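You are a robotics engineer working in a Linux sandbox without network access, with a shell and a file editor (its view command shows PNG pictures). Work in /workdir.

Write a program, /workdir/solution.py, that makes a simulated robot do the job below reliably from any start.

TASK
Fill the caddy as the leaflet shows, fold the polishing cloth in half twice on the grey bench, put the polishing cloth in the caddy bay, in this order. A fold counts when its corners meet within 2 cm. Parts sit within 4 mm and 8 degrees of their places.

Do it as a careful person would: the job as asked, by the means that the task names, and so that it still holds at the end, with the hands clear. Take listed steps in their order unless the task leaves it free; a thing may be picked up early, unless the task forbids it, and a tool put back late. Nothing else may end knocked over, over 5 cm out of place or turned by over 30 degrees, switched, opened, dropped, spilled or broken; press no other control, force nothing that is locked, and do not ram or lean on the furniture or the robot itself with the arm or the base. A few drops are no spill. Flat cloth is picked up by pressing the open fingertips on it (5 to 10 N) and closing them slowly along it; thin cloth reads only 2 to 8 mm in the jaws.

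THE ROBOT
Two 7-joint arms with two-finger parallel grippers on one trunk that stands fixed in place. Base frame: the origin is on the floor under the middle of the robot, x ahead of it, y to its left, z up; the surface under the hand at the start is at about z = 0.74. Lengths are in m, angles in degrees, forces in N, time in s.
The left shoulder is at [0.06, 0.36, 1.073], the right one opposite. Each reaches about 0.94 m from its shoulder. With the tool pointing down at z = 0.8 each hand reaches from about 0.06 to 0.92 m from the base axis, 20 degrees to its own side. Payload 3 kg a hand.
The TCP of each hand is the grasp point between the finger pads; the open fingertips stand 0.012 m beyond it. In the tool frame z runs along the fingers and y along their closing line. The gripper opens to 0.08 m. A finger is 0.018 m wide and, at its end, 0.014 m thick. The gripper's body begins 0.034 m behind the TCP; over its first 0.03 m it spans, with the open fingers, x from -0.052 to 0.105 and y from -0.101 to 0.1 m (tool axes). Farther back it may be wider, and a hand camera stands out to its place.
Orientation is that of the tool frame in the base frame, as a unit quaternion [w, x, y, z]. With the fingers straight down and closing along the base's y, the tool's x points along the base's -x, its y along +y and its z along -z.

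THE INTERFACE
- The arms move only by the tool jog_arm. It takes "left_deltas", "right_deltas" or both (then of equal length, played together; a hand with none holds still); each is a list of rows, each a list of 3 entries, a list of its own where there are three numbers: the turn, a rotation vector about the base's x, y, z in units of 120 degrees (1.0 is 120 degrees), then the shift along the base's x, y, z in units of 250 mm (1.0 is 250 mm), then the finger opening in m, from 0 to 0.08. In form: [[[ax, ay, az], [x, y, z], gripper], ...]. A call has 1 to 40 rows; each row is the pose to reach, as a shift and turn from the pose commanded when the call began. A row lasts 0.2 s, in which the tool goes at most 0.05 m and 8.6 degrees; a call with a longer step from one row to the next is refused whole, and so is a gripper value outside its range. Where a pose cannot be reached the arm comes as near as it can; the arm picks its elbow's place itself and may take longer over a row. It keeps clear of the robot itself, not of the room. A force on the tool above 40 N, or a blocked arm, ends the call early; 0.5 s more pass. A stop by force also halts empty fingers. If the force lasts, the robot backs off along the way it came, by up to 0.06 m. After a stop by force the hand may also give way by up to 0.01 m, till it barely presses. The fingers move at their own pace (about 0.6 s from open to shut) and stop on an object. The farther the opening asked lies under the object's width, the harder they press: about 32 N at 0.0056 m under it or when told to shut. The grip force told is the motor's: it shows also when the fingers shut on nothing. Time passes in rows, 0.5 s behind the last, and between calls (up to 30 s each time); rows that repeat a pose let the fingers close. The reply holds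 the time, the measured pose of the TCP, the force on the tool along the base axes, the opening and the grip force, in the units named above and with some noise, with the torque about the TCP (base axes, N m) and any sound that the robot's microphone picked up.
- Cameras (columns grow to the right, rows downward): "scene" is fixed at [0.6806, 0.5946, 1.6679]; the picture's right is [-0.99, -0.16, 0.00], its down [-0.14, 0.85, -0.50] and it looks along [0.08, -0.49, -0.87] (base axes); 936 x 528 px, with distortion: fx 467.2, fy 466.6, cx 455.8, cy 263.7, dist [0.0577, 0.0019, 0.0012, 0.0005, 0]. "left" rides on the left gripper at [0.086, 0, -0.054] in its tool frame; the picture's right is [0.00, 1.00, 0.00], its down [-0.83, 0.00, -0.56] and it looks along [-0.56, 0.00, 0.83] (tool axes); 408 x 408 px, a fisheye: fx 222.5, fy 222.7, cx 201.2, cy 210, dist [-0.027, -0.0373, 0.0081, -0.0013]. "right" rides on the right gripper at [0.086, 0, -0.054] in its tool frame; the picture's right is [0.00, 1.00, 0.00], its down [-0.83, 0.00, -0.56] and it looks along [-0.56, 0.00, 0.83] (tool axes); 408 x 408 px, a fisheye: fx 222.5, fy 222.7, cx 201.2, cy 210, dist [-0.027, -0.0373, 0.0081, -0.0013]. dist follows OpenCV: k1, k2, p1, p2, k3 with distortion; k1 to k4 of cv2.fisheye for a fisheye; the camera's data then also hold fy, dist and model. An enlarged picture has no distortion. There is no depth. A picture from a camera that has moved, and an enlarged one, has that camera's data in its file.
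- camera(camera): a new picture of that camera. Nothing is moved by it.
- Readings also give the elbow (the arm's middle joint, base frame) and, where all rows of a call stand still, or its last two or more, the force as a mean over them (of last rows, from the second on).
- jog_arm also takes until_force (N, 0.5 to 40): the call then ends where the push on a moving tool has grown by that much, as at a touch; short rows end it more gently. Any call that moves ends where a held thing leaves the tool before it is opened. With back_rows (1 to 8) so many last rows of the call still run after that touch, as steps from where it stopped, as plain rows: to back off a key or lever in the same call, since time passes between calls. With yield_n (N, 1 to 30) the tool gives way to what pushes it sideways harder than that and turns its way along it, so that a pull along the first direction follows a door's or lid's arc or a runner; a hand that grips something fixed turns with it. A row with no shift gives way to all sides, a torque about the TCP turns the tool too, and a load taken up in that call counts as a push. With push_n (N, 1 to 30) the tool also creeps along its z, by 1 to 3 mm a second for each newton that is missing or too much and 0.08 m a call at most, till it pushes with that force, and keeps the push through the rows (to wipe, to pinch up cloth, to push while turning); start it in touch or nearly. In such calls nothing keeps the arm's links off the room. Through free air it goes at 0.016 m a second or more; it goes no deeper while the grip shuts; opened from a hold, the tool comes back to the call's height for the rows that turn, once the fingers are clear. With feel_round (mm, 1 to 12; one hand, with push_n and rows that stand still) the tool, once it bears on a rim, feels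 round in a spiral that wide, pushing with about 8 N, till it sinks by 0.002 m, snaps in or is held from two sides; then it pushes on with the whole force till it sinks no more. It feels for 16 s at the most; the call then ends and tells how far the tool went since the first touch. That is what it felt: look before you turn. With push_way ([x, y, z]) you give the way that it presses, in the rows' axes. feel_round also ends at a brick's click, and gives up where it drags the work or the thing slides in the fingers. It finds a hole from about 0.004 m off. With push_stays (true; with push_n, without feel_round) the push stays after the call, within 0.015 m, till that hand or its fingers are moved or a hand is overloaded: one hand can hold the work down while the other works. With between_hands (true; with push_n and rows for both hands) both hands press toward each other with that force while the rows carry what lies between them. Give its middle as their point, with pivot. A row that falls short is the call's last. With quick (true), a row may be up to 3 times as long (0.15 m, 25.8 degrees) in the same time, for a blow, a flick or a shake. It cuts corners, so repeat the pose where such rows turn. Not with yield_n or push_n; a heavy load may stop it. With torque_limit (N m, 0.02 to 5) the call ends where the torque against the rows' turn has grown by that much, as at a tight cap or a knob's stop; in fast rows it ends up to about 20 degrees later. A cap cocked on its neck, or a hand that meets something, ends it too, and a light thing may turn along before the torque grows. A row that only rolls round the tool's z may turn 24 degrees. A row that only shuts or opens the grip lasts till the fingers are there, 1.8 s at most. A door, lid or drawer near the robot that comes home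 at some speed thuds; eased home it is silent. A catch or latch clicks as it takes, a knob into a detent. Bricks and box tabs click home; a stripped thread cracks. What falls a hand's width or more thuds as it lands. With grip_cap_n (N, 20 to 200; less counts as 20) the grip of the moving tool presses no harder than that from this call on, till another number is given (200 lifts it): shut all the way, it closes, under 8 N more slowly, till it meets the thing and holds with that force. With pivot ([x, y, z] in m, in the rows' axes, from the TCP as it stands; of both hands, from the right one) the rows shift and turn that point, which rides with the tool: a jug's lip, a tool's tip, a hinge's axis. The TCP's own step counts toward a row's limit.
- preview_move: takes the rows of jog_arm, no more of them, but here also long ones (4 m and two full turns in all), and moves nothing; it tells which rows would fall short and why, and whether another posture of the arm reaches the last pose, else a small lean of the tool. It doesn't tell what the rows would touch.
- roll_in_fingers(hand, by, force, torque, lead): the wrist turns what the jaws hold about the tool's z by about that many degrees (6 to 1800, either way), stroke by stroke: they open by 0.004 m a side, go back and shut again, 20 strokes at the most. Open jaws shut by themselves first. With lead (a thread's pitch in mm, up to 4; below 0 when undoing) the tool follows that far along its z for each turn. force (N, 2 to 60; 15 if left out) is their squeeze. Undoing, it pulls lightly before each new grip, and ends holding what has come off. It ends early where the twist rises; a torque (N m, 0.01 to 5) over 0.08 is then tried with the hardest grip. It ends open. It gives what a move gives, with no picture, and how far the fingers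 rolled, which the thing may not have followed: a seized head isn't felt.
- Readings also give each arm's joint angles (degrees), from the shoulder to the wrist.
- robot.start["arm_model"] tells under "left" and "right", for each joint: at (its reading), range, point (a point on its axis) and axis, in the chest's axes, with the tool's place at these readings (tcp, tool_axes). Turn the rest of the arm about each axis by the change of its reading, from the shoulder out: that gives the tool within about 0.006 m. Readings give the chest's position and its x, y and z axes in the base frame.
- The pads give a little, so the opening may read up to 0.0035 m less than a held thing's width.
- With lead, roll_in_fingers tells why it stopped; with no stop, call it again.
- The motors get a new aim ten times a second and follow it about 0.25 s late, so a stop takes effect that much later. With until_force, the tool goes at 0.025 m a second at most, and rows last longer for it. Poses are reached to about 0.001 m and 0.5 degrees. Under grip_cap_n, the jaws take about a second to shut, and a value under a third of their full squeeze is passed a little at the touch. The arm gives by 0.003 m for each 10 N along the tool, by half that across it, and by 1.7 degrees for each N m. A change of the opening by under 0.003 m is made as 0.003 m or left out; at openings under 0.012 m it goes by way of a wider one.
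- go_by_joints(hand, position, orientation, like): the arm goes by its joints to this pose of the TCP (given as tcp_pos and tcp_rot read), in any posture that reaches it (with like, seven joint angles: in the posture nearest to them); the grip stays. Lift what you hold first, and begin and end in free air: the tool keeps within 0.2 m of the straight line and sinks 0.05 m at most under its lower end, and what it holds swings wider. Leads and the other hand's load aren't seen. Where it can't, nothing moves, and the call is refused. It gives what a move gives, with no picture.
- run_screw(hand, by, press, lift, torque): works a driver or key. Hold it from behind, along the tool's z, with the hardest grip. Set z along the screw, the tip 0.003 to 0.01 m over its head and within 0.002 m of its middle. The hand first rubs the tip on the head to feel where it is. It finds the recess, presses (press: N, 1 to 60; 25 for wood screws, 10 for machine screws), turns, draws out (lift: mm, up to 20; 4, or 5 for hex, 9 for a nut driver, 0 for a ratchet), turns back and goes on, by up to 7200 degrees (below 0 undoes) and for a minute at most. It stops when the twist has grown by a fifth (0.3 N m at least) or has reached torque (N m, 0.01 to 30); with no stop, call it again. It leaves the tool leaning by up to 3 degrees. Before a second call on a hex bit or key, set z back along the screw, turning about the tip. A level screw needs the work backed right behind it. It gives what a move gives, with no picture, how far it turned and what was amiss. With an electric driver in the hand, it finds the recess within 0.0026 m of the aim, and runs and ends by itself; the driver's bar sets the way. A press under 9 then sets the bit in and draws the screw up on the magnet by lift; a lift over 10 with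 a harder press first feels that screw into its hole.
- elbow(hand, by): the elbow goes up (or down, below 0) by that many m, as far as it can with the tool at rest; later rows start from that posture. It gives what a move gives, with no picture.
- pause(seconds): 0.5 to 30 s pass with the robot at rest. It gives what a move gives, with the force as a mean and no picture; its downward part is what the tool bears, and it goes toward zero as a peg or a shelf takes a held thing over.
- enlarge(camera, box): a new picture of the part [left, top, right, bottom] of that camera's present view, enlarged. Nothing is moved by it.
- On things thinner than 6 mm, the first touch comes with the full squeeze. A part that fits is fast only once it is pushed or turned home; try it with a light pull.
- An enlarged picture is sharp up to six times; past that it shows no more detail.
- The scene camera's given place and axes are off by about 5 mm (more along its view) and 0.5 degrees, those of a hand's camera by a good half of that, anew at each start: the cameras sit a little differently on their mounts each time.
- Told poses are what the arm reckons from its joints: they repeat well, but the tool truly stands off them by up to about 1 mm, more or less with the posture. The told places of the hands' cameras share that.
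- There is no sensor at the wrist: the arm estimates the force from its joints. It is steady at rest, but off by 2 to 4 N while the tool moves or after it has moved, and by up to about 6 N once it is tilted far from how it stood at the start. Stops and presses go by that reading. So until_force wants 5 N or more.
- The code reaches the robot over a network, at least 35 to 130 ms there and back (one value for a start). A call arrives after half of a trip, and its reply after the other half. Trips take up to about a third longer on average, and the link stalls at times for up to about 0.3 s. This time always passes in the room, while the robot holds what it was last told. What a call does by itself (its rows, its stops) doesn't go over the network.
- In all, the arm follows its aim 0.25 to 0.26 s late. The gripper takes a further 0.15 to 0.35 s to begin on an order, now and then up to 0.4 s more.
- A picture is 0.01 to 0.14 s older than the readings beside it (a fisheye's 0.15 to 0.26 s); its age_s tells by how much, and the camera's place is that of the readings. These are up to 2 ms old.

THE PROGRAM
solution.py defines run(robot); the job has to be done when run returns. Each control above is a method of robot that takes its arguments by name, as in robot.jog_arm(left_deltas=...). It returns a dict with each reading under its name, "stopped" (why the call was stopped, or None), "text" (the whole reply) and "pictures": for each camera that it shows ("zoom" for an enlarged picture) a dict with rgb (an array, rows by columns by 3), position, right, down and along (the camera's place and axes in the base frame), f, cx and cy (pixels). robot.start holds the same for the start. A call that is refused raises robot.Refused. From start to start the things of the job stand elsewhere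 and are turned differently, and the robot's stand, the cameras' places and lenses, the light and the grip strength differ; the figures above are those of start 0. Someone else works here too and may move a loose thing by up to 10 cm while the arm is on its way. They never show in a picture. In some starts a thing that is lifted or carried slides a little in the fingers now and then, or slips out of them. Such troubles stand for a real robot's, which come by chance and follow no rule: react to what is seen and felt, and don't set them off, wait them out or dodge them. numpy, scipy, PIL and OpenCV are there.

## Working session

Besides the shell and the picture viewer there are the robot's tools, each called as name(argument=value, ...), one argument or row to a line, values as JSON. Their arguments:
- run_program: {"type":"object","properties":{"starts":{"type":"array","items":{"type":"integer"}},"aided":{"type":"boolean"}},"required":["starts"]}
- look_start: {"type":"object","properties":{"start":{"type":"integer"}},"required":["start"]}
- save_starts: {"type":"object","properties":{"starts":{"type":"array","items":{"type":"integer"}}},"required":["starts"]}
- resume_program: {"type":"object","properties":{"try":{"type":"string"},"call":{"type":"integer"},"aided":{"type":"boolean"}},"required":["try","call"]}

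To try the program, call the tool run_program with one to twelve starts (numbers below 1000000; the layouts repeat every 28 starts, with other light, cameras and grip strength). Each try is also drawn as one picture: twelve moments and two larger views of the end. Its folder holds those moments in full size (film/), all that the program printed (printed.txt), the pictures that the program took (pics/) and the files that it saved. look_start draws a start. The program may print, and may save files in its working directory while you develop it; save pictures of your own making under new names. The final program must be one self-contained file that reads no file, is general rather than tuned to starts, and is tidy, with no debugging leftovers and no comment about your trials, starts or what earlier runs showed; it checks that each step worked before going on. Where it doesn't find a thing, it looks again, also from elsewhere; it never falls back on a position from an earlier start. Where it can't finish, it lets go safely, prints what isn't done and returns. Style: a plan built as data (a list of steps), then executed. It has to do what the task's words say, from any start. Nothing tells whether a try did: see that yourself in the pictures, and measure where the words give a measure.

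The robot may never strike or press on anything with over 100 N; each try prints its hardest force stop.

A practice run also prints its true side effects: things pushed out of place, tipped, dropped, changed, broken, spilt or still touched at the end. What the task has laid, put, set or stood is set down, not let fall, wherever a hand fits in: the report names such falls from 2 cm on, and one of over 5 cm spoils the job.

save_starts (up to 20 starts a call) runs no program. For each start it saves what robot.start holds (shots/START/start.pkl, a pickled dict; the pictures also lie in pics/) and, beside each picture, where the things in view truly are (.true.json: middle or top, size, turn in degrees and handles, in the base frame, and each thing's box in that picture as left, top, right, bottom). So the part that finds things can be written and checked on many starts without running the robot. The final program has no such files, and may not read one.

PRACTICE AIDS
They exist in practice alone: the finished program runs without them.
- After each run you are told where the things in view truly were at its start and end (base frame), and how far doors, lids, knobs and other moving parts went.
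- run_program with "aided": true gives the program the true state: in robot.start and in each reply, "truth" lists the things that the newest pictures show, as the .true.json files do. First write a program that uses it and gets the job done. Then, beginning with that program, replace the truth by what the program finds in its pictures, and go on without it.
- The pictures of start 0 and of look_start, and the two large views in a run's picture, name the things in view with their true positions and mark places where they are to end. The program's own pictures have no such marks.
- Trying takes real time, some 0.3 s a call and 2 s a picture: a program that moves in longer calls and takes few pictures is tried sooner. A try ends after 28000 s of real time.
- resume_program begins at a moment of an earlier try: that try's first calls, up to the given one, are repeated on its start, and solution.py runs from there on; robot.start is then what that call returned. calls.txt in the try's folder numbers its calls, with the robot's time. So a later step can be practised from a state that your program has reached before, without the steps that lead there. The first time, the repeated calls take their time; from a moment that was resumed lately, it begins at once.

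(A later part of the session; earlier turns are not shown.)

View /workdir/out/sheet0.png

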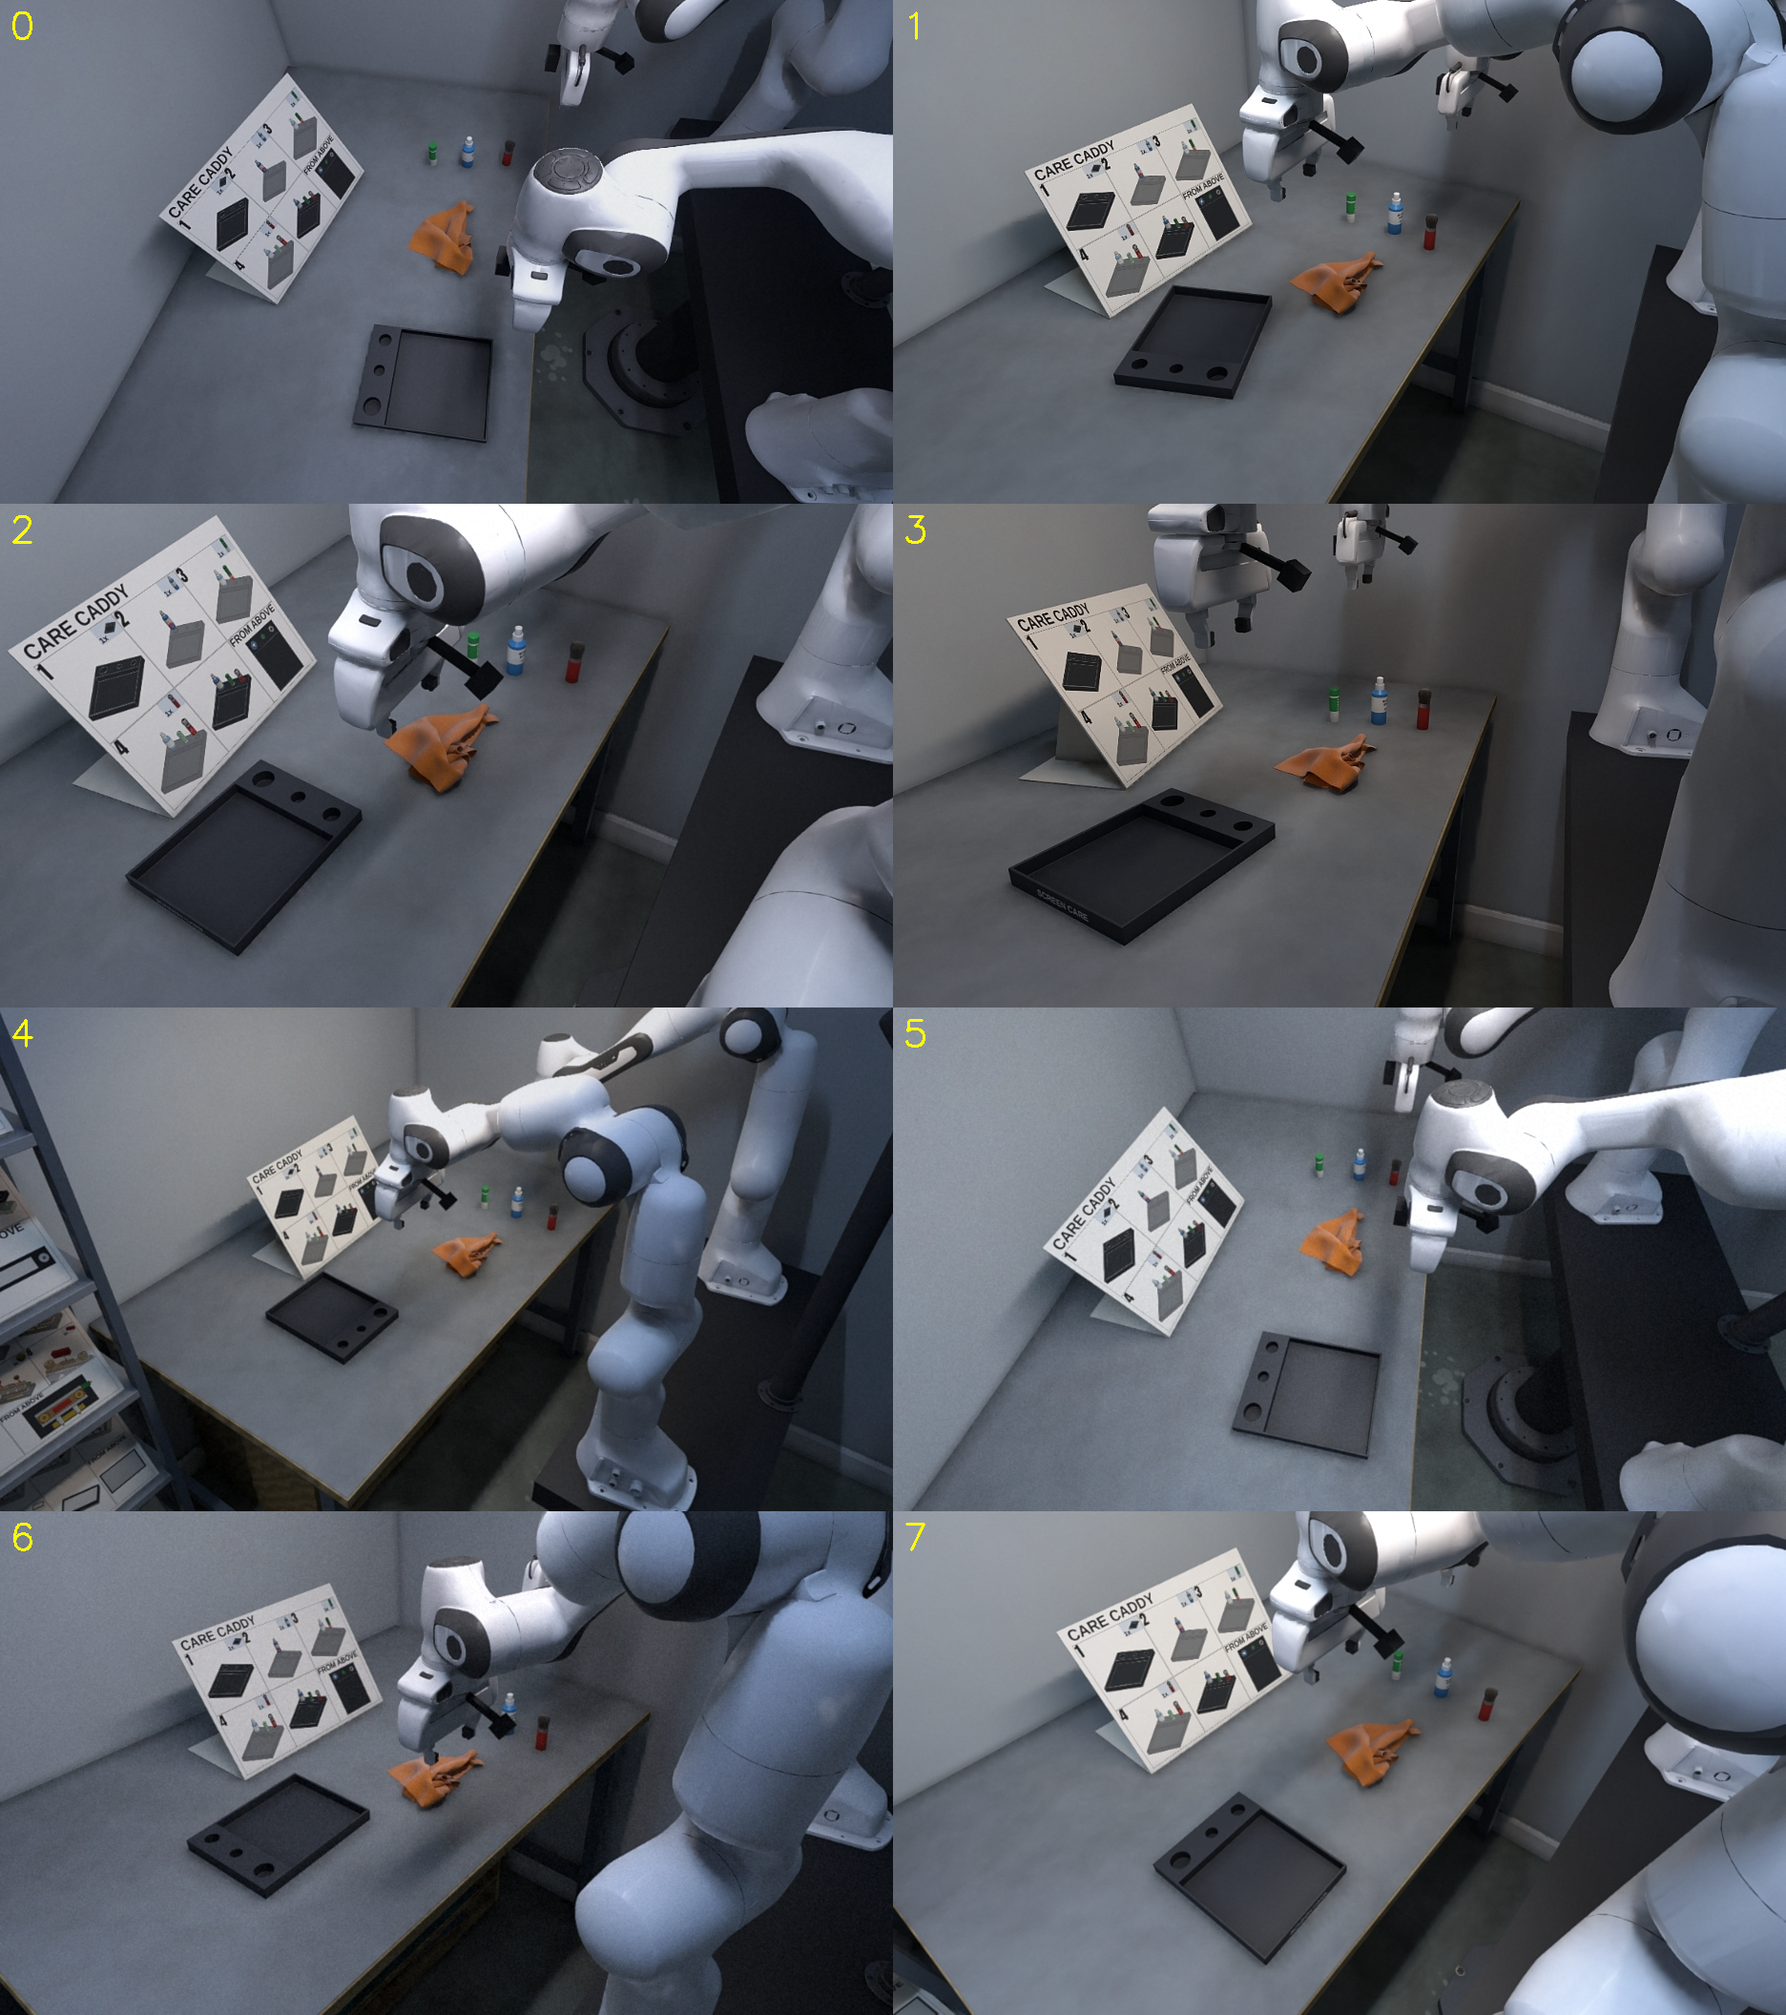

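```bash
cd /workdir; cat > dev/tab.py <<'E'
import pickle, json, cv2, numpy as np
for s in range(40):
    d=pickle.load(open(f'shots/{s}/start.pkl','rb'))
    T={}
    for c in ['scene','left','right']:
        for t in json.load(open(f'shots/{s}/pics/000_{c}.true.json'))['things']: T[t['name']]=t
    b=np.array(T['grey bench']['top'][:2])
    r=lambda n:(np.array(T[n]['centre'][:2])-b).round(3).tolist() if n in T else None
    c=T['polishing cloth']
    print(s,'bench',b,T['grey bench']['yaw'],'caddy',T['care caddy']['centre'][:2],T['care caddy']['yaw'],'spr',r('pocket spray'),'sw',r('swab tube'),'br',r('dusting brush'),'cl',r('polishing cloth'),c['lies_open'],(np.array(c['own_corners'])[:,:2]-b).round(2).tolist() if abs(c['lies_open']-.25)>.005 else '', r('care caddy leaflet'), set(T)-{'grey bench','care caddy','pocket spray','swab tube','dusting brush','polishing cloth','caddy bay','care caddy leaflet'} or '')
E
python3 dev/tab.py
python3 - <<'E'
import pickle,cv2,numpy as np
ims=[]
for s in range(8,28):
    d=pickle.load(open(f'/workdir/shots/{s}/start.pkl','rb'))
    im=d['pictures']['scene']['rgb'][:,:,::-1].copy()
    cv2.putText(im,str(s),(10,40),0,1.3,(0,255,255),2)
    ims.append(cv2.resize(im,(468,264),interpolation=cv2.INTER_AREA))
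cv2.imwrite('/workdir/out/s.png',np.vstack([np.hstack(ims[i:i+4]) for i in range(0,20,4)]))
E
```

```text
0 bench [0.938 0.125] -90.0 caddy [0.741, 0.37] -88.0 spr [-0.2, -0.35] sw [-0.108, -0.337] br [-0.304, -0.371] cl [-0.197, -0.089] 0.25  None 
1 bench [0.888 0.075] -90.0 caddy [0.838, 0.248] 18.0 spr [-0.2, -0.35] sw [-0.091, -0.345] br [-0.295, -0.321] cl [-0.197, -0.089] 0.25  None 
2 bench [0.738 0.125] -90.0 caddy [0.683, 0.342] 178.0 spr [-0.2, -0.35] sw [-0.123, -0.324] br [-0.304, -0.378] cl [-0.197, -0.089] 0.25  None 
3 bench [0.738 0.075] -90.0 caddy [0.667, 0.325] 168.0 spr [-0.2, -0.35] sw [-0.11, -0.325] br [-0.293, -0.349] cl [-0.197, -0.089] 0.25  None 
4 bench [0.838 0.075] -90.0 caddy [0.783, 0.377] 89.0 spr [-0.2, -0.35] sw [-0.099, -0.332] br [-0.315, -0.352] cl [-0.197, -0.089] 0.25  None 
5 bench [0.888 0.025] -90.0 caddy [0.688, 0.304] -90.0 spr [-0.2, -0.35] sw [-0.089, -0.338] br [-0.298, -0.345] cl [-0.197, -0.089] 0.25  None 
6 bench [0.838 0.125] -90.0 caddy [0.758, 0.331] 2.0 spr [-0.2, -0.35] sw [-0.109, -0.324] br [-0.295, -0.339] cl [-0.197, -0.089] 0.25  None 
7 bench [0.738 0.125] -90.0 caddy [0.541, 0.385] -89.0 spr [-0.2, -0.35] sw [-0.086, -0.334] br [-0.316, -0.339] cl [-0.197, -0.089] 0.25  None 
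8 bench [0.838 0.125] -90.0 caddy [0.638, 0.395] -90.0 spr [-0.2, -0.35] sw [-0.086, -0.337] br [-0.31, -0.336] cl [-0.197, -0.089] 0.25  None 
9 bench [0.888 0.075] -90.0 caddy [0.688, 0.345] -90.0 spr [-0.2, -0.35] sw [-0.129, -0.33] br [-0.31, -0.352] cl [-0.197, -0.089] 0.25  None 
10 bench [0.838 0.075] -90.0 caddy [0.641, 0.306] -91.0 spr [-0.2, -0.35] sw [-0.113, -0.33] br [-0.297, -0.374] cl [-0.197, -0.089] 0.25  None 
11 bench [0.838 0.125] -90.0 caddy [0.638, 0.395] -90.0 spr [-0.2, -0.35] sw [-0.112, -0.328] br [-0.293, -0.326] cl [-0.197, -0.089] 0.25  None 
12 bench [0.788 0.125] -90.0 caddy [0.586, 0.401] -89.0 spr [-0.2, -0.35] sw [-0.104, -0.341] br [-0.309, -0.343] cl [-0.197, -0.089] 0.25  [0.201, -0.007] 
13 bench [0.838 0.075] -90.0 caddy [0.762, 0.316] -174.0 spr [-0.2, -0.35] sw [-0.112, -0.338] br [-0.314, -0.332] cl [-0.197, -0.089] 0.25  None 
14 bench [0.738 0.125] -90.0 caddy [0.676, 0.477] 87.0 spr [-0.2, -0.35] sw [-0.106, -0.326] br [-0.287, -0.335] cl [-0.197, -0.089] 0.25  [0.212, 0.037] 
15 bench [0.938 0.125] -90.0 caddy [0.854, 0.251] -9.0 spr [-0.2, -0.35] sw [-0.108, -0.351] br [-0.311, -0.341] cl [-0.199, -0.086] 0.28 [[-0.17, -0.02], [-0.23, -0.07], [-0.25, -0.2], [-0.08, -0.05]] None 
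16 bench [0.838 0.075] -90.0 caddy [0.636, 0.345] -90.0 spr [-0.2, -0.35] sw [-0.121, -0.334] br [-0.306, -0.362] cl [-0.197, -0.089] 0.25  None 
17 bench [0.738 0.125] -90.0 caddy [0.539, 0.36] -89.0 spr [-0.2, -0.35] sw [-0.108, -0.327] br [-0.296, -0.331] cl [-0.197, -0.089] 0.25  None 
18 bench [0.888 0.125] -90.0 caddy [0.691, 0.423] -89.0 spr [-0.2, -0.35] sw [-0.092, -0.331] br [-0.285, -0.351] cl [-0.197, -0.089] 0.25  None 
19 bench [0.788 0.075] -90.0 caddy [0.718, 0.419] 163.0 spr [-0.2, -0.35] sw [-0.105, -0.331] br [-0.292, -0.345] cl [-0.197, -0.089] 0.25  [0.202, 0.021] 
20 bench [0.838 0.125] -90.0 caddy [0.639, 0.388] -90.0 spr [-0.2, -0.35] sw [-0.117, -0.329] br [-0.305, -0.355] cl [-0.197, -0.089] 0.25  None 
21 bench [0.788 0.075] -90.0 caddy [0.584, 0.366] -90.0 spr [-0.2, -0.35] sw [-0.086, -0.349] br [-0.319, -0.331] cl [-0.197, -0.089] 0.25  None 
22 bench [0.688 0.075] -90.0 caddy [0.601, 0.253] 5.0 spr [-0.2, -0.35] sw [-0.11, -0.35] br [-0.288, -0.321] cl [-0.197, -0.089] 0.25  [0.205, 0.08] 
23 bench [0.888 0.125] -90.0 caddy [0.688, 0.395] -90.0 spr [-0.2, -0.35] sw [-0.113, -0.333] br [-0.286, -0.372] cl [-0.197, -0.089] 0.25  None 
24 bench [0.888 0.125] -90.0 caddy [0.688, 0.395] -90.0 spr [-0.2, -0.35] sw [-0.119, -0.333] br [-0.292, -0.359] cl [-0.197, -0.089] 0.25  None 
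25 bench [0.838 0.125] -90.0 caddy [0.636, 0.357] -90.0 spr [-0.2, -0.35] sw [-0.107, -0.332] br [-0.295, -0.345] cl [-0.197, -0.089] 0.25  None 
26 bench [0.838 0.075] -90.0 caddy [0.638, 0.345] -90.0 spr [-0.2, -0.35] sw [-0.108, -0.34] br [-0.299, -0.347] cl [-0.197, -0.089] 0.25  None 
27 bench [0.788 0.075] -90.0 caddy [0.588, 0.345] -90.0 spr [-0.2, -0.35] sw [-0.098, -0.335] br [-0.307, -0.34] cl [-0.197, -0.089] 0.25  None 
28 bench [0.938 0.125] -90.0 caddy [0.741, 0.37] -88.0 spr [-0.2, -0.35] sw [-0.108, -0.337] br [-0.304, -0.371] cl [-0.197, -0.089] 0.25  None 
29 bench [0.888 0.075] -90.0 caddy [0.838, 0.248] 18.0 spr [-0.2, -0.35] sw [-0.091, -0.345] br [-0.295, -0.321] cl [-0.197, -0.089] 0.25  None 
30 bench [0.738 0.125] -90.0 caddy [0.683, 0.342] 178.0 spr [-0.2, -0.35] sw [-0.123, -0.324] br [-0.304, -0.378] cl [-0.197, -0.089] 0.25  [0.208, 0.038] 
31 bench [0.738 0.075] -90.0 caddy [0.667, 0.325] 168.0 spr [-0.2, -0.35] sw [-0.11, -0.325] br [-0.294, -0.349] cl [-0.197, -0.089] 0.25  [0.214, -0.094] 
32 bench [0.838 0.075] -90.0 caddy [0.784, 0.377] 89.0 spr [-0.2, -0.35] sw [-0.099, -0.332] br [-0.316, -0.352] cl [-0.197, -0.089] 0.25  None 
33 bench [0.888 0.025] -90.0 caddy [0.688, 0.303] -90.0 spr [-0.2, -0.35] sw [-0.089, -0.338] br [-0.298, -0.346] cl [-0.197, -0.089] 0.25  None 
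34 bench [0.838 0.125] -90.0 caddy [0.758, 0.331] 2.0 spr [-0.2, -0.35] sw [-0.109, -0.324] br [-0.295, -0.339] cl [-0.197, -0.089] 0.25  None 
35 bench [0.738 0.125] -90.0 caddy [0.541, 0.385] -89.0 spr [-0.2, -0.35] sw [-0.086, -0.334] br [-0.316, -0.339] cl [-0.197, -0.089] 0.25  [0.207, 0.022] 
36 bench [0.838 0.125] -90.0 caddy [0.638, 0.395] -90.0 spr [-0.2, -0.35] sw [-0.086, -0.337] br [-0.31, -0.337] cl [-0.197, -0.089] 0.25  None 
37 bench [0.888 0.075] -90.0 caddy [0.688, 0.345] -90.0 spr [-0.2, -0.35] sw [-0.129, -0.33] br [-0.31, -0.352] cl [-0.197, -0.089] 0.25  None 
38 bench [0.838 0.075] -90.0 caddy [0.641, 0.306] -90.0 spr [-0.2, -0.35] sw [-0.113, -0.329] br [-0.297, -0.374] cl [-0.197, -0.089] 0.25  [0.201, -0.042] 
39 bench [0.838 0.125] -90.0 caddy [0.638, 0.395] -90.0 spr [-0.2, -0.35] sw [-0.112, -0.328] br [-0.293, -0.325] cl [-0.197, -0.089] 0.25  None 
```

View /workdir/out/s.png

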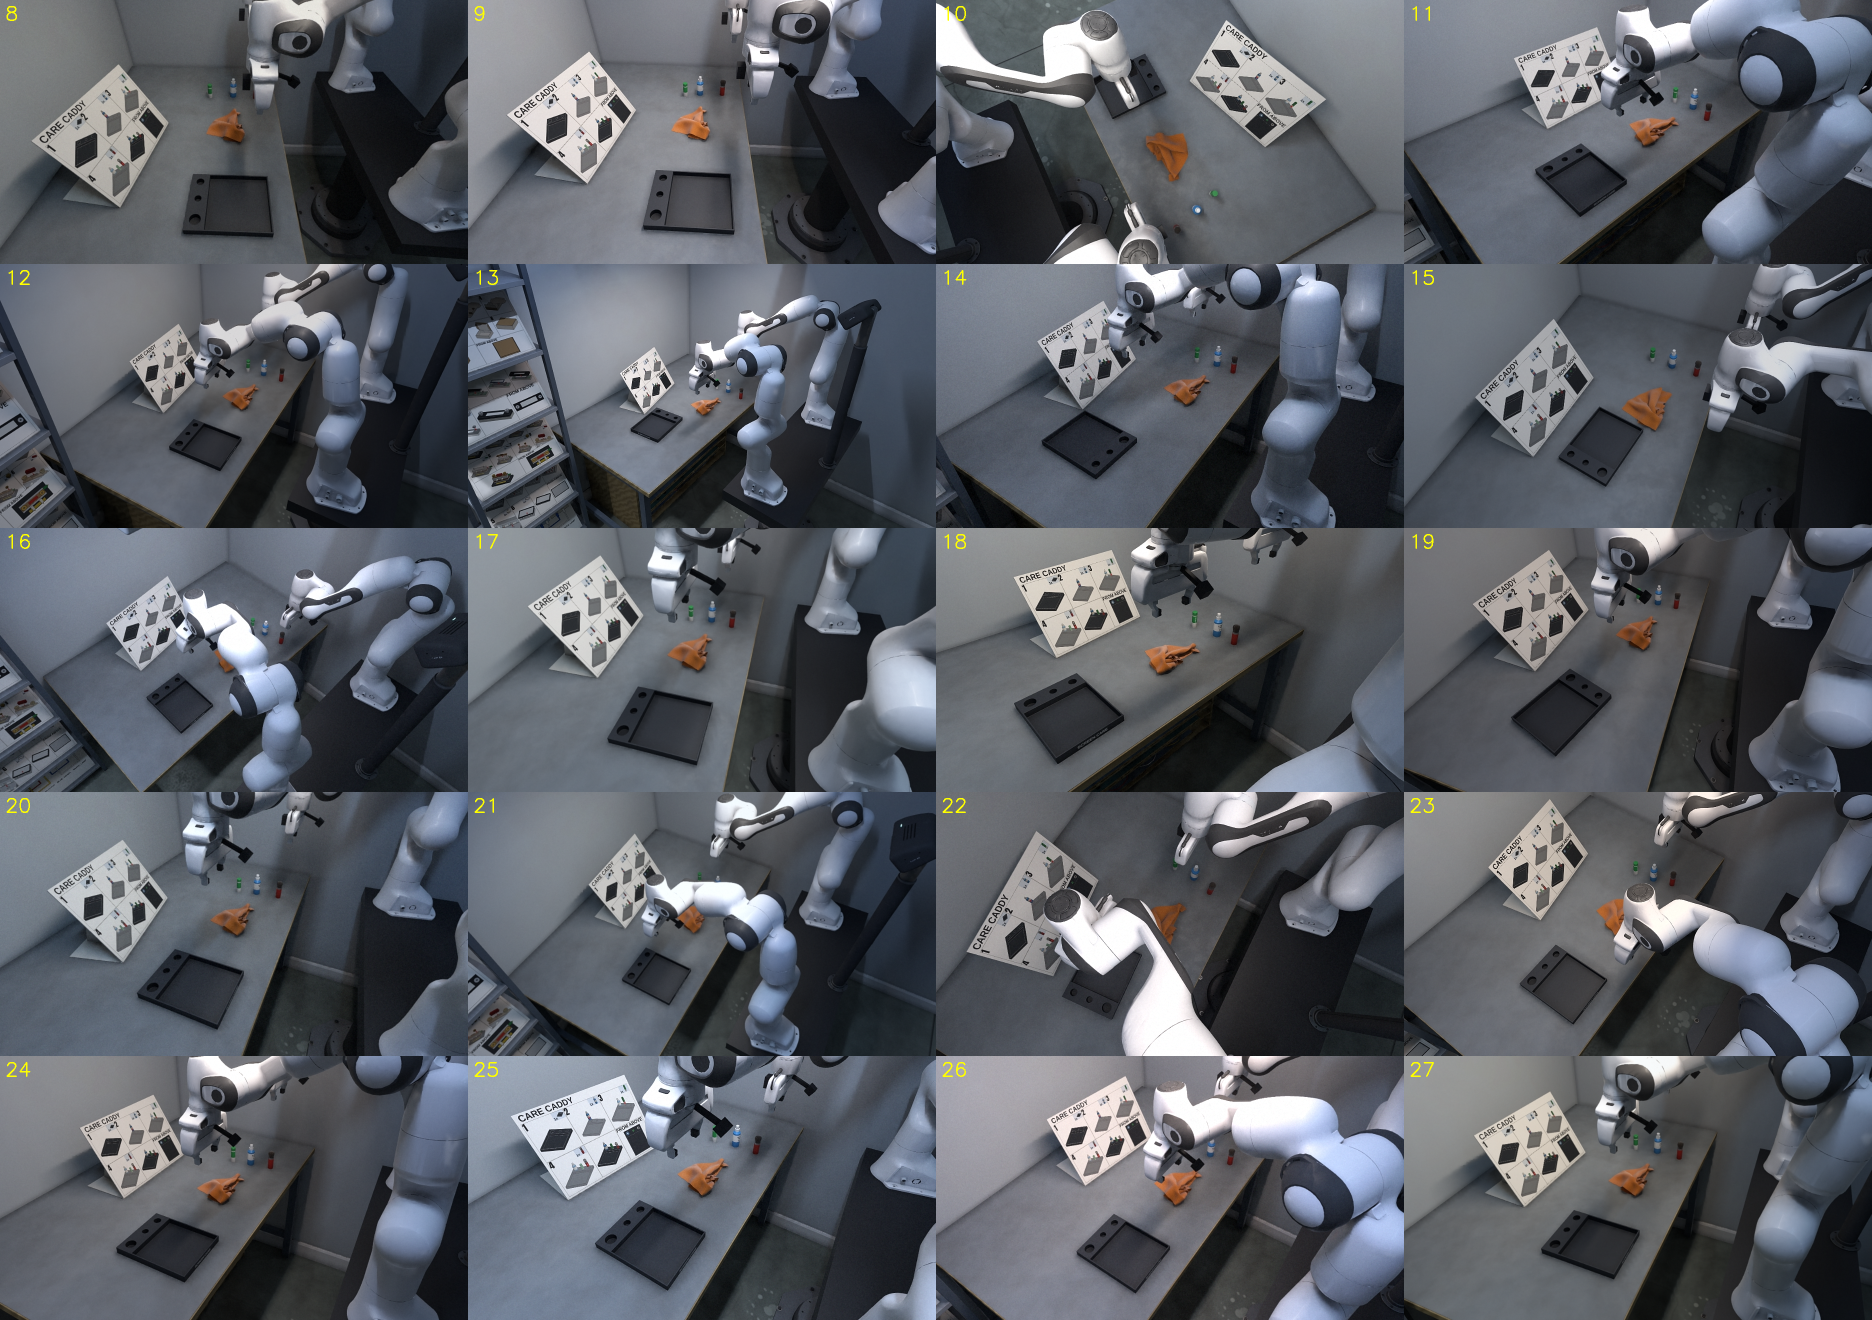

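```bash
cd /workdir; cat > solution.py <<'E'
import numpy as np, time
def run(robot):
    print([m for m in dir(robot) if not m.startswith('_')])
    t=time.time()
    r=robot.enlarge(camera='scene', box=[160,130,430,330])
    print(r['text'], {k:(v if k!='rgb' else v.shape) for k,v in r['pictures']['zoom'].items()}, time.time()-t)
    r=robot.enlarge(camera='scene', box=[390,260,560,360])
    r=robot.enlarge(camera='scene', box=[440,180,640,280])
    r=robot.enlarge(camera='left', box=[20,150,160,290])
    print(r['text'], {k:(v if k!='rgb' else v.shape) for k,v in r['pictures']['zoom'].items()}, time.time()-t)
    r=robot.camera(camera='left')
    print(r['text'], r.keys())
    r=robot.jog_arm(left_deltas=[[[0,0,0],[0,0,0.1],0.08]])
    print(r['text'], r.keys(), r['pictures'].keys(), time.time()-t)
    r=robot.preview_move(left_deltas=[[[0,0,0],[4,0,0.1],0.08]])
    print(r['text'], r.keys())
    print(robot.start.get('truth'))
E
```

```text
(no output)
```

run_program(
  starts=[18],
  aided=true,
)

```text
start 18: the program ran to its end; ended at 1 s after 7 calls; force stops 0; side effects: none; picture: runs/004_start18/film.png
truly, at the start (base frame, m): care caddy middle [0.691, 0.423, 0.752], turned -89.0 degrees; pocket spray middle [0.688, -0.225, 0.789], turned -90.0 degrees; swab tube middle [0.796, -0.206, 0.776], turned -109.0 degrees; dusting brush middle [0.603, -0.226, 0.781], turned -97.0 degrees; polishing cloth middle [0.691, 0.036, 0.755], its own corners [[0.723, 0.102, 0.746], [0.66, 0.058, 0.741], [0.649, -0.083, 0.741], [0.795, 0.063, 0.741]], 25% lying open; grey bench top [0.888, 0.125, 0.74], turned -90.0 degrees; caddy bay top [0.663, 0.422, 0.744], turned -89.0 degrees
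truly, at the end (base frame, m): care caddy middle [0.691, 0.423, 0.752], turned -89.0 degrees; pocket spray middle [0.688, -0.225, 0.789], turned -90.0 degrees; swab tube middle [0.796, -0.206, 0.776], turned -109.0 degrees; dusting brush middle [0.603, -0.226, 0.781], turned -97.0 degrees; polishing cloth middle [0.691, 0.036, 0.755], its own corners [[0.723, 0.102, 0.746], [0.66, 0.058, 0.741], [0.649, -0.083, 0.741], [0.795, 0.063, 0.741]], 25% lying open; grey bench top [0.888, 0.125, 0.74], turned -90.0 degrees; caddy bay top [0.663, 0.422, 0.744], turned -89.0 degrees
.1
left_tcp_pos: [0.5236, 0.1806, 1.0919]
left_tcp_rot: [0.001, 0.0, 1.0, 0.0]
left_force: [0.7, -1.0, 0.5]
left_torque: [0.08, 0.14, 0.02]
left_grip_width: 0.08
left_gripper_force: 0.0
left_joint angles: [16.0, -9.7, 4.9, 126.4, 0.9, 63.1, 20.4]
left_elbow: [0.0849, 0.3448, 1.3981]
right_tcp_pos: [0.5492, -0.2302, 1.0835]
right_tcp_rot: [0.0, 0.0, 1.0, 0.0]
right_force: [0.1, -0.7, -0.3]
right_torque: [0.06, -0.03, 0.03]
right_grip_width: 0.08
right_gripper_force: 0.2
right_joint angles: [8.6, -7.7, 6.0, 125.5, 0.9, 62.1, 14.2]
right_elbow: [0.0969, -0.3461, 1.3971]
left joints allow a turn about the tool's z of: [230.0, -100.0]
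chest position: [0.0001, 0.0001, 1.0729]
chest axes: [[1.0, 0.0, -0.0002], [0.0, 1.0, 0.0], [0.0002, 0.0, 1.0]] dict_keys(['stopped', 'text', 't', 'left_tcp_pos', 'left_tcp_rot', 'left_force', 'left_torque', 'left_grip_width', 'left_gripper_force', 'left_joint angles', 'left_elbow', 'right_tcp_pos', 'right_tcp_rot', 'right_force', 'right_torque', 'right_grip_width', 'right_gripper_force', 'right_joint angles', 'right_elbow', "left joints allow a turn about the tool's z of", 'chest position', 'chest axes', 'truth', 'pictures']) dict_keys([]) 5.693477630615234
left hand would fall short: row 1 (row 1: the arm is stretched; short by 0.716 m and 0.0 degrees; no clear posture reaches the last pose from here) dict_keys(['stopped', 'text', 'left hand would fall short', 'truth', 'pictures'])
[{'name': 'care caddy', 'centre': [0.691, 0.423, 0.752], 'size': [0.2, 0.256, 0.024], 'yaw': -89.0, 'tilt': 0, 'foot_top_z': [0.74, 0.764]}, {'name': 'pocket spray', 'centre': [0.688, -0.225, 0.789], 'size': [0.032, 0.032, 0.098], 'yaw': -90.0, 'tilt': 0, 'foot_top_z': [0.74, 0.838]}, {'name': 'swab tube', 'centre': [0.796, -0.206, 0.776], 'size': [0.021, 0.021, 0.072], 'yaw': -109.0, 'tilt': 0, 'foot_top_z': [0.74, 0.812]}, {'name': 'dusting brush', 'centre': [0.603, -0.226, 0.781], 'size': [0.027, 0.027, 0.083], 'yaw': -97.0, 'tilt': 0, 'foot_top_z': [0.74, 0.823]}, {'name': 'polishing cloth', 'centre': [0.691, 0.036, 0.755], 'corners': [[0.649, -0.083, 0.741], [0.689, -0.094, 0.741], [0.795, 0.063, 0.741], [0.653, 0.122, 0.753]], 'top_z': 0.792, 'own_corners': [[0.723, 0.102, 0.746], [0.66, 0.058, 0.741], [0.649, -0.083, 0.741], [0.795, 0.063, 0.741]], 'lies_open': 0.25}, {'name': 'grey bench', 'top': [0.888, 0.125, 0.74], 'size': [1.29, 0.8], 'yaw': -90.0}, {'name': 'caddy bay', 'top': [0.663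, 0.422, 0.744], 'size': [0.192, 0.192], 'yaw': -89.0}]
```

```bash
cd /workdir; ls -R runs/004_start18; cat runs/004_start18/calls.txt; grep -v "^left_\|^right_\|^chest" runs/004_start18/printed.txt | cut -c1-900 | head -20
```

```text
runs/004_start18:
calls.txt
film
film.png
pics
printed.txt
solution.py

runs/004_start18/film:
00_0s.png
01_0s.png
02_0s.png
03_0s.png
04_0s.png
05_0s.png
06_1s.png
07_1s.png
08_1s.png
09_1s.png
10_1s.png
11_1s.png

runs/004_start18/pics:
000_left.json
000_left.png
000_right.json
000_right.png
000_scene.json
000_scene.png
001_zoom.json
001_zoom.png
002_zoom.json
002_zoom.png
003_zoom.json
003_zoom.png
004_zoom.json
004_zoom.png
005_left.json
005_left.png
1 0.1 s enlarge
2 0.1 s enlarge
3 0.2 s enlarge
4 0.3 s enlarge
5 0.3 s camera
6 1.1 s jog_arm
7 1.2 s preview_move
['Refused', 'start']
2.63 times; it has an f, cx and cy of its own {'position': array([0.0604, 0.6136, 1.3725]), 'right': array([-0.6719, -0.7407,  0.    ]), 'down': array([-0.4378,  0.3971, -0.8066]), 'along': array([ 0.5975, -0.542 , -0.591 ]), 'f': 1552.0, 'cx': 885.6, 'cy': 351.2, 'age_s': 0.103, 'rgb': (526, 936, 3)} 1.3413426876068115
1.75 times; it has an f, cx and cy of its own {'position': array([0.4371, 0.1808, 1.1208]), 'right': array([-2.e-03,  1.e+00,  9.e-04]), 'down': array([0.8266, 0.0011, 0.5628]), 'along': array([ 0.5628,  0.0018, -0.8266]), 'f': 388.5, 'cx': 480.8, 'cy': 173.8, 'age_s': 0.185, 'rgb': (408, 408, 3)} 4.166109800338745
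taken dict_keys(['stopped', 'text', 'taken', 'truth', 'pictures'])
t: 1.1
left joints allow a turn about the tool's z of: [230.0, -100.0]
left hand would fall short: row 1 (row 1: the arm is stretched; short by 0.716 m and 0.0 degrees; no clear posture reaches the last pose from here) dict_keys(['stopped', 'text', 'left hand would fall short', 'truth', 'pictures'])
[{'name': 'care caddy', 'centre': [0.691, 0.423, 0.752], 'size': [0.2, 0.256, 0.024], 'yaw': -89.0, 'tilt': 0, 'foot_top_z': [0.74, 0.764]}, {'name': 'pocket spray', 'centre': [0.688, -0.225, 0.789], 'size': [0.032, 0.032, 0.098], 'yaw': -90.0, 'tilt': 0, 'foot_top_z': [0.74, 0.838]}, {'name': 'swab tube', 'centre': [0.796, -0.206, 0.776], 'size': [0.021, 0.021, 0.072], 'yaw': -109.0, 'tilt': 0, 'foot_top_z': [0.74, 0.812]}, {'name': 'dusting brush', 'centre': [0.603, -0.226, 0.781], 'size': [0.027, 0.027, 0.083], 'yaw': -97.0, 'tilt': 0, 'foot_top_z': [0.74, 0.823]}, {'name': 'polishing cloth', 'centre': [0.691, 0.036, 0.755], 'corners': [[0.649, -0.083, 0.741], [0.689, -0.094, 0.741], [0.795, 0.063, 0.741], [0.653, 0.122, 0.753]], 'top_z': 0.792, 'own_corners': [[0.723, 0.102, 0.746], [0.66, 0.058, 0.741], [0.649, -0.083, 0.741], [0.795, 0.063, 0.741]], 'lies_open': 0.25}, {'name': 'gr
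```

View /workdir/runs/004_start18/pics/001_zoom.png

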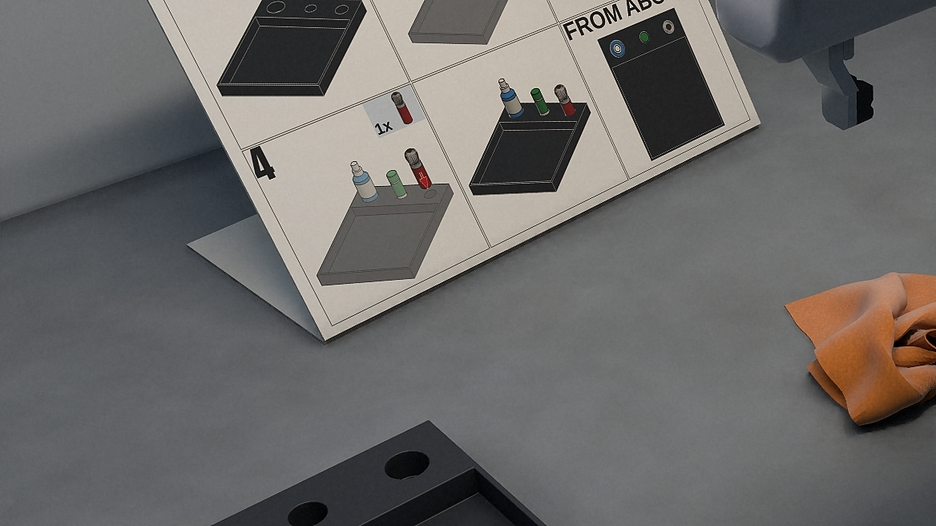

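View /workdir/runs/004_start18/pics/002_zoom.png

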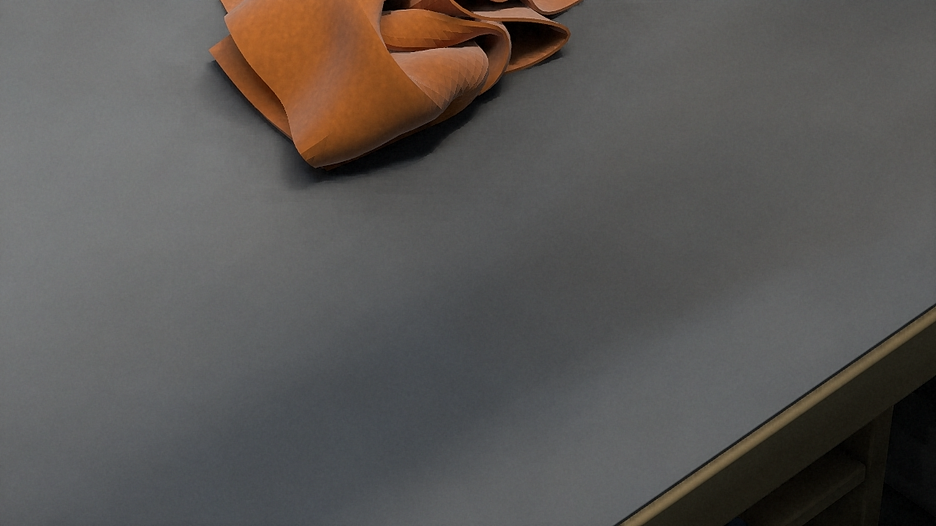

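View /workdir/runs/004_start18/pics/003_zoom.png

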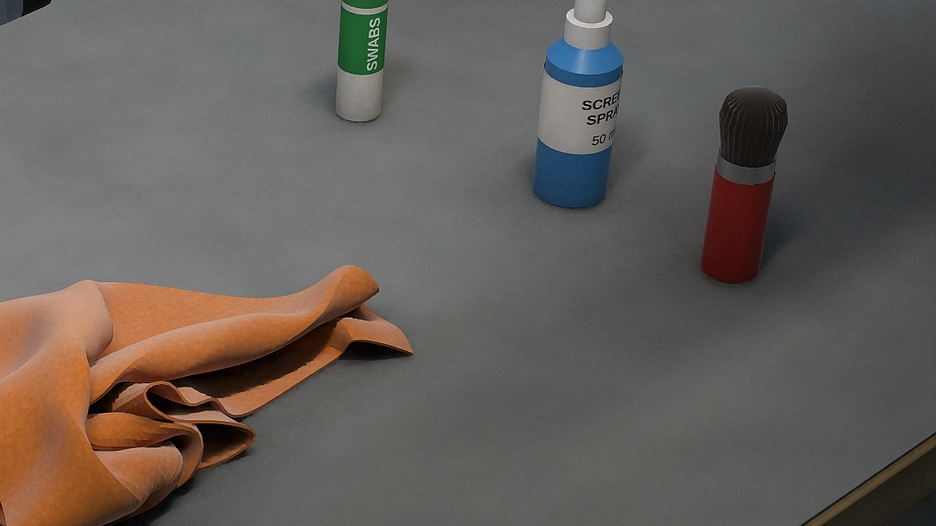

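View /workdir/runs/004_start18/pics/004_zoom.png

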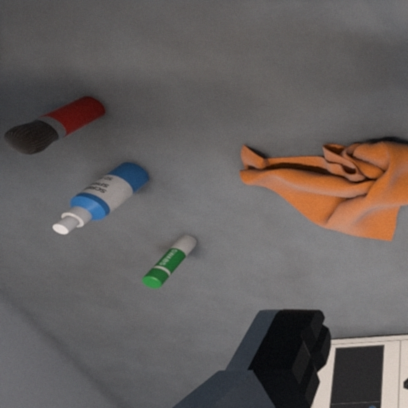

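```bash
cd /workdir; cat > solution.py <<'E'
import numpy as np, time
def run(robot):
    for b in ([120,60,400,330],[290,140,400,230],[225,170,335,260],[170,195,280,285],[200,90,310,180],[250,65,360,155],[140,120,250,210]):
        r=robot.enlarge(camera='scene', box=b)
        print(r['text'])
E
python3 - <<'E'
import pickle,cv2
d=pickle.load(open('/workdir/shots/18/start.pkl','rb'))
cv2.imwrite('/workdir/out/a.png',d['pictures']['scene']['rgb'][:,:,::-1])
E
```

```text
(no output)
```

View /workdir/out/a.png

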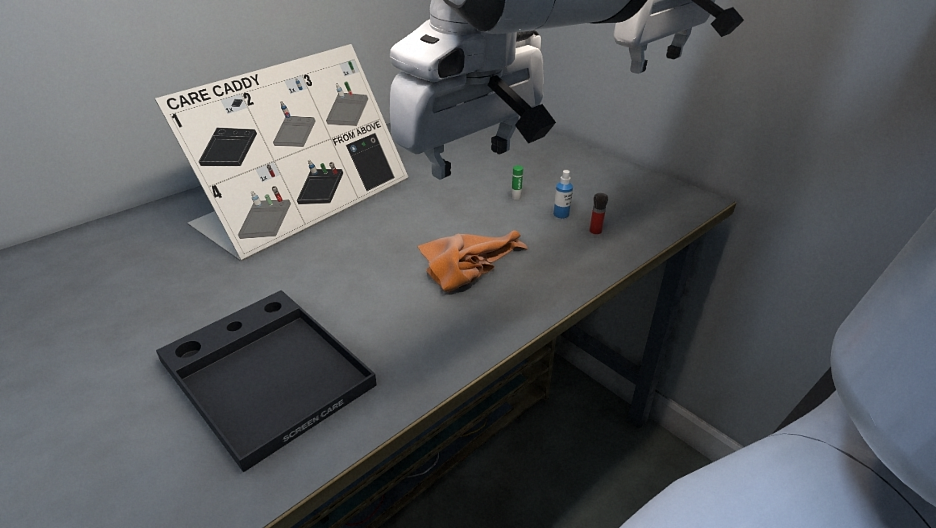

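```bash
cd /workdir; cat > solution.py <<'E'
import numpy as np, time
def run(robot):
    for b in ([150,40,420,265],[325,115,415,195],[285,150,355,210],[225,155,305,245],[255,70,325,150],[310,55,380,130]):
        r=robot.enlarge(camera='scene', box=b)
        print(r['text'])
E
```

```text
(no output)
```

run_program(
  starts=[18],
)

```text
start 18: the program ran to its end; ended at 0 s after 6 calls; force stops 0; side effects: none; picture: runs/005_start18/film.png
truly, at the start (base frame, m): care caddy middle [0.691, 0.423, 0.752], turned -89.0 degrees; pocket spray middle [0.688, -0.225, 0.789], turned -90.0 degrees; swab tube middle [0.796, -0.206, 0.776], turned -109.0 degrees; dusting brush middle [0.603, -0.226, 0.781], turned -97.0 degrees; polishing cloth middle [0.691, 0.036, 0.755], its own corners [[0.723, 0.102, 0.746], [0.66, 0.058, 0.741], [0.649, -0.083, 0.741], [0.795, 0.063, 0.741]], 25% lying open; grey bench top [0.888, 0.125, 0.74], turned -90.0 degrees; caddy bay top [0.663, 0.422, 0.744], turned -89.0 degrees
truly, at the end (base frame, m): care caddy middle [0.691, 0.423, 0.752], turned -89.0 degrees; pocket spray middle [0.688, -0.225, 0.789], turned -90.0 degrees; swab tube middle [0.796, -0.206, 0.776], turned -109.0 degrees; dusting brush middle [0.603, -0.226, 0.781], turned -97.0 degrees; polishing cloth middle [0.691, 0.036, 0.755], its own corners [[0.723, 0.102, 0.746], [0.66, 0.058, 0.741], [0.649, -0.083, 0.741], [0.795, 0.063, 0.741]], 25% lying open; grey bench top [0.888, 0.125, 0.74], turned -90.0 degrees; caddy bay top [0.663, 0.422, 0.744], turned -89.0 degrees
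2.35 times; it has an f, cx and cy of its own
6.59 times; it has an f, cx and cy of its own
8.77 times; it has an f, cx and cy of its own
5.86 times; it has an f, cx and cy of its own
6.62 times; it has an f, cx and cy of its own
7.07 times; it has an f, cx and cy of its own
```

```bash
cd /workdir; cat > dev/tile.py <<'E'
import sys,cv2,numpy as np
# tile.py out cols width files...
out,cols,w=sys.argv[1],int(sys.argv[2]),int(sys.argv[3])
ims=[]
for f in sys.argv[4:]:
    im=cv2.imread(f); h=int(im.shape[0]*w/im.shape[1]); im=cv2.resize(im,(w,h),interpolation=cv2.INTER_AREA if w<im.shape[1] else cv2.INTER_CUBIC)
    cv2.putText(im,f.split('/')[-1][:-4],(4,16),0,0.55,(0,255,255),1); ims.append(im)
rows=[]
for i in range(0,len(ims),cols):
    r=ims[i:i+cols]; H=max(a.shape[0] for a in r)
    r=[np.pad(a,((0,H-a.shape[0]),(0,0),(0,0))) for a in r]+[np.zeros((H,w,3),np.uint8)]*(cols-len(r))
    rows.append(np.hstack(r))
cv2.imwrite(out,np.vstack(rows))
E
python3 dev/tile.py out/a.png 2 936 runs/005_start18/pics/00[1-6]_zoom.png
```

```text
(no output)
```

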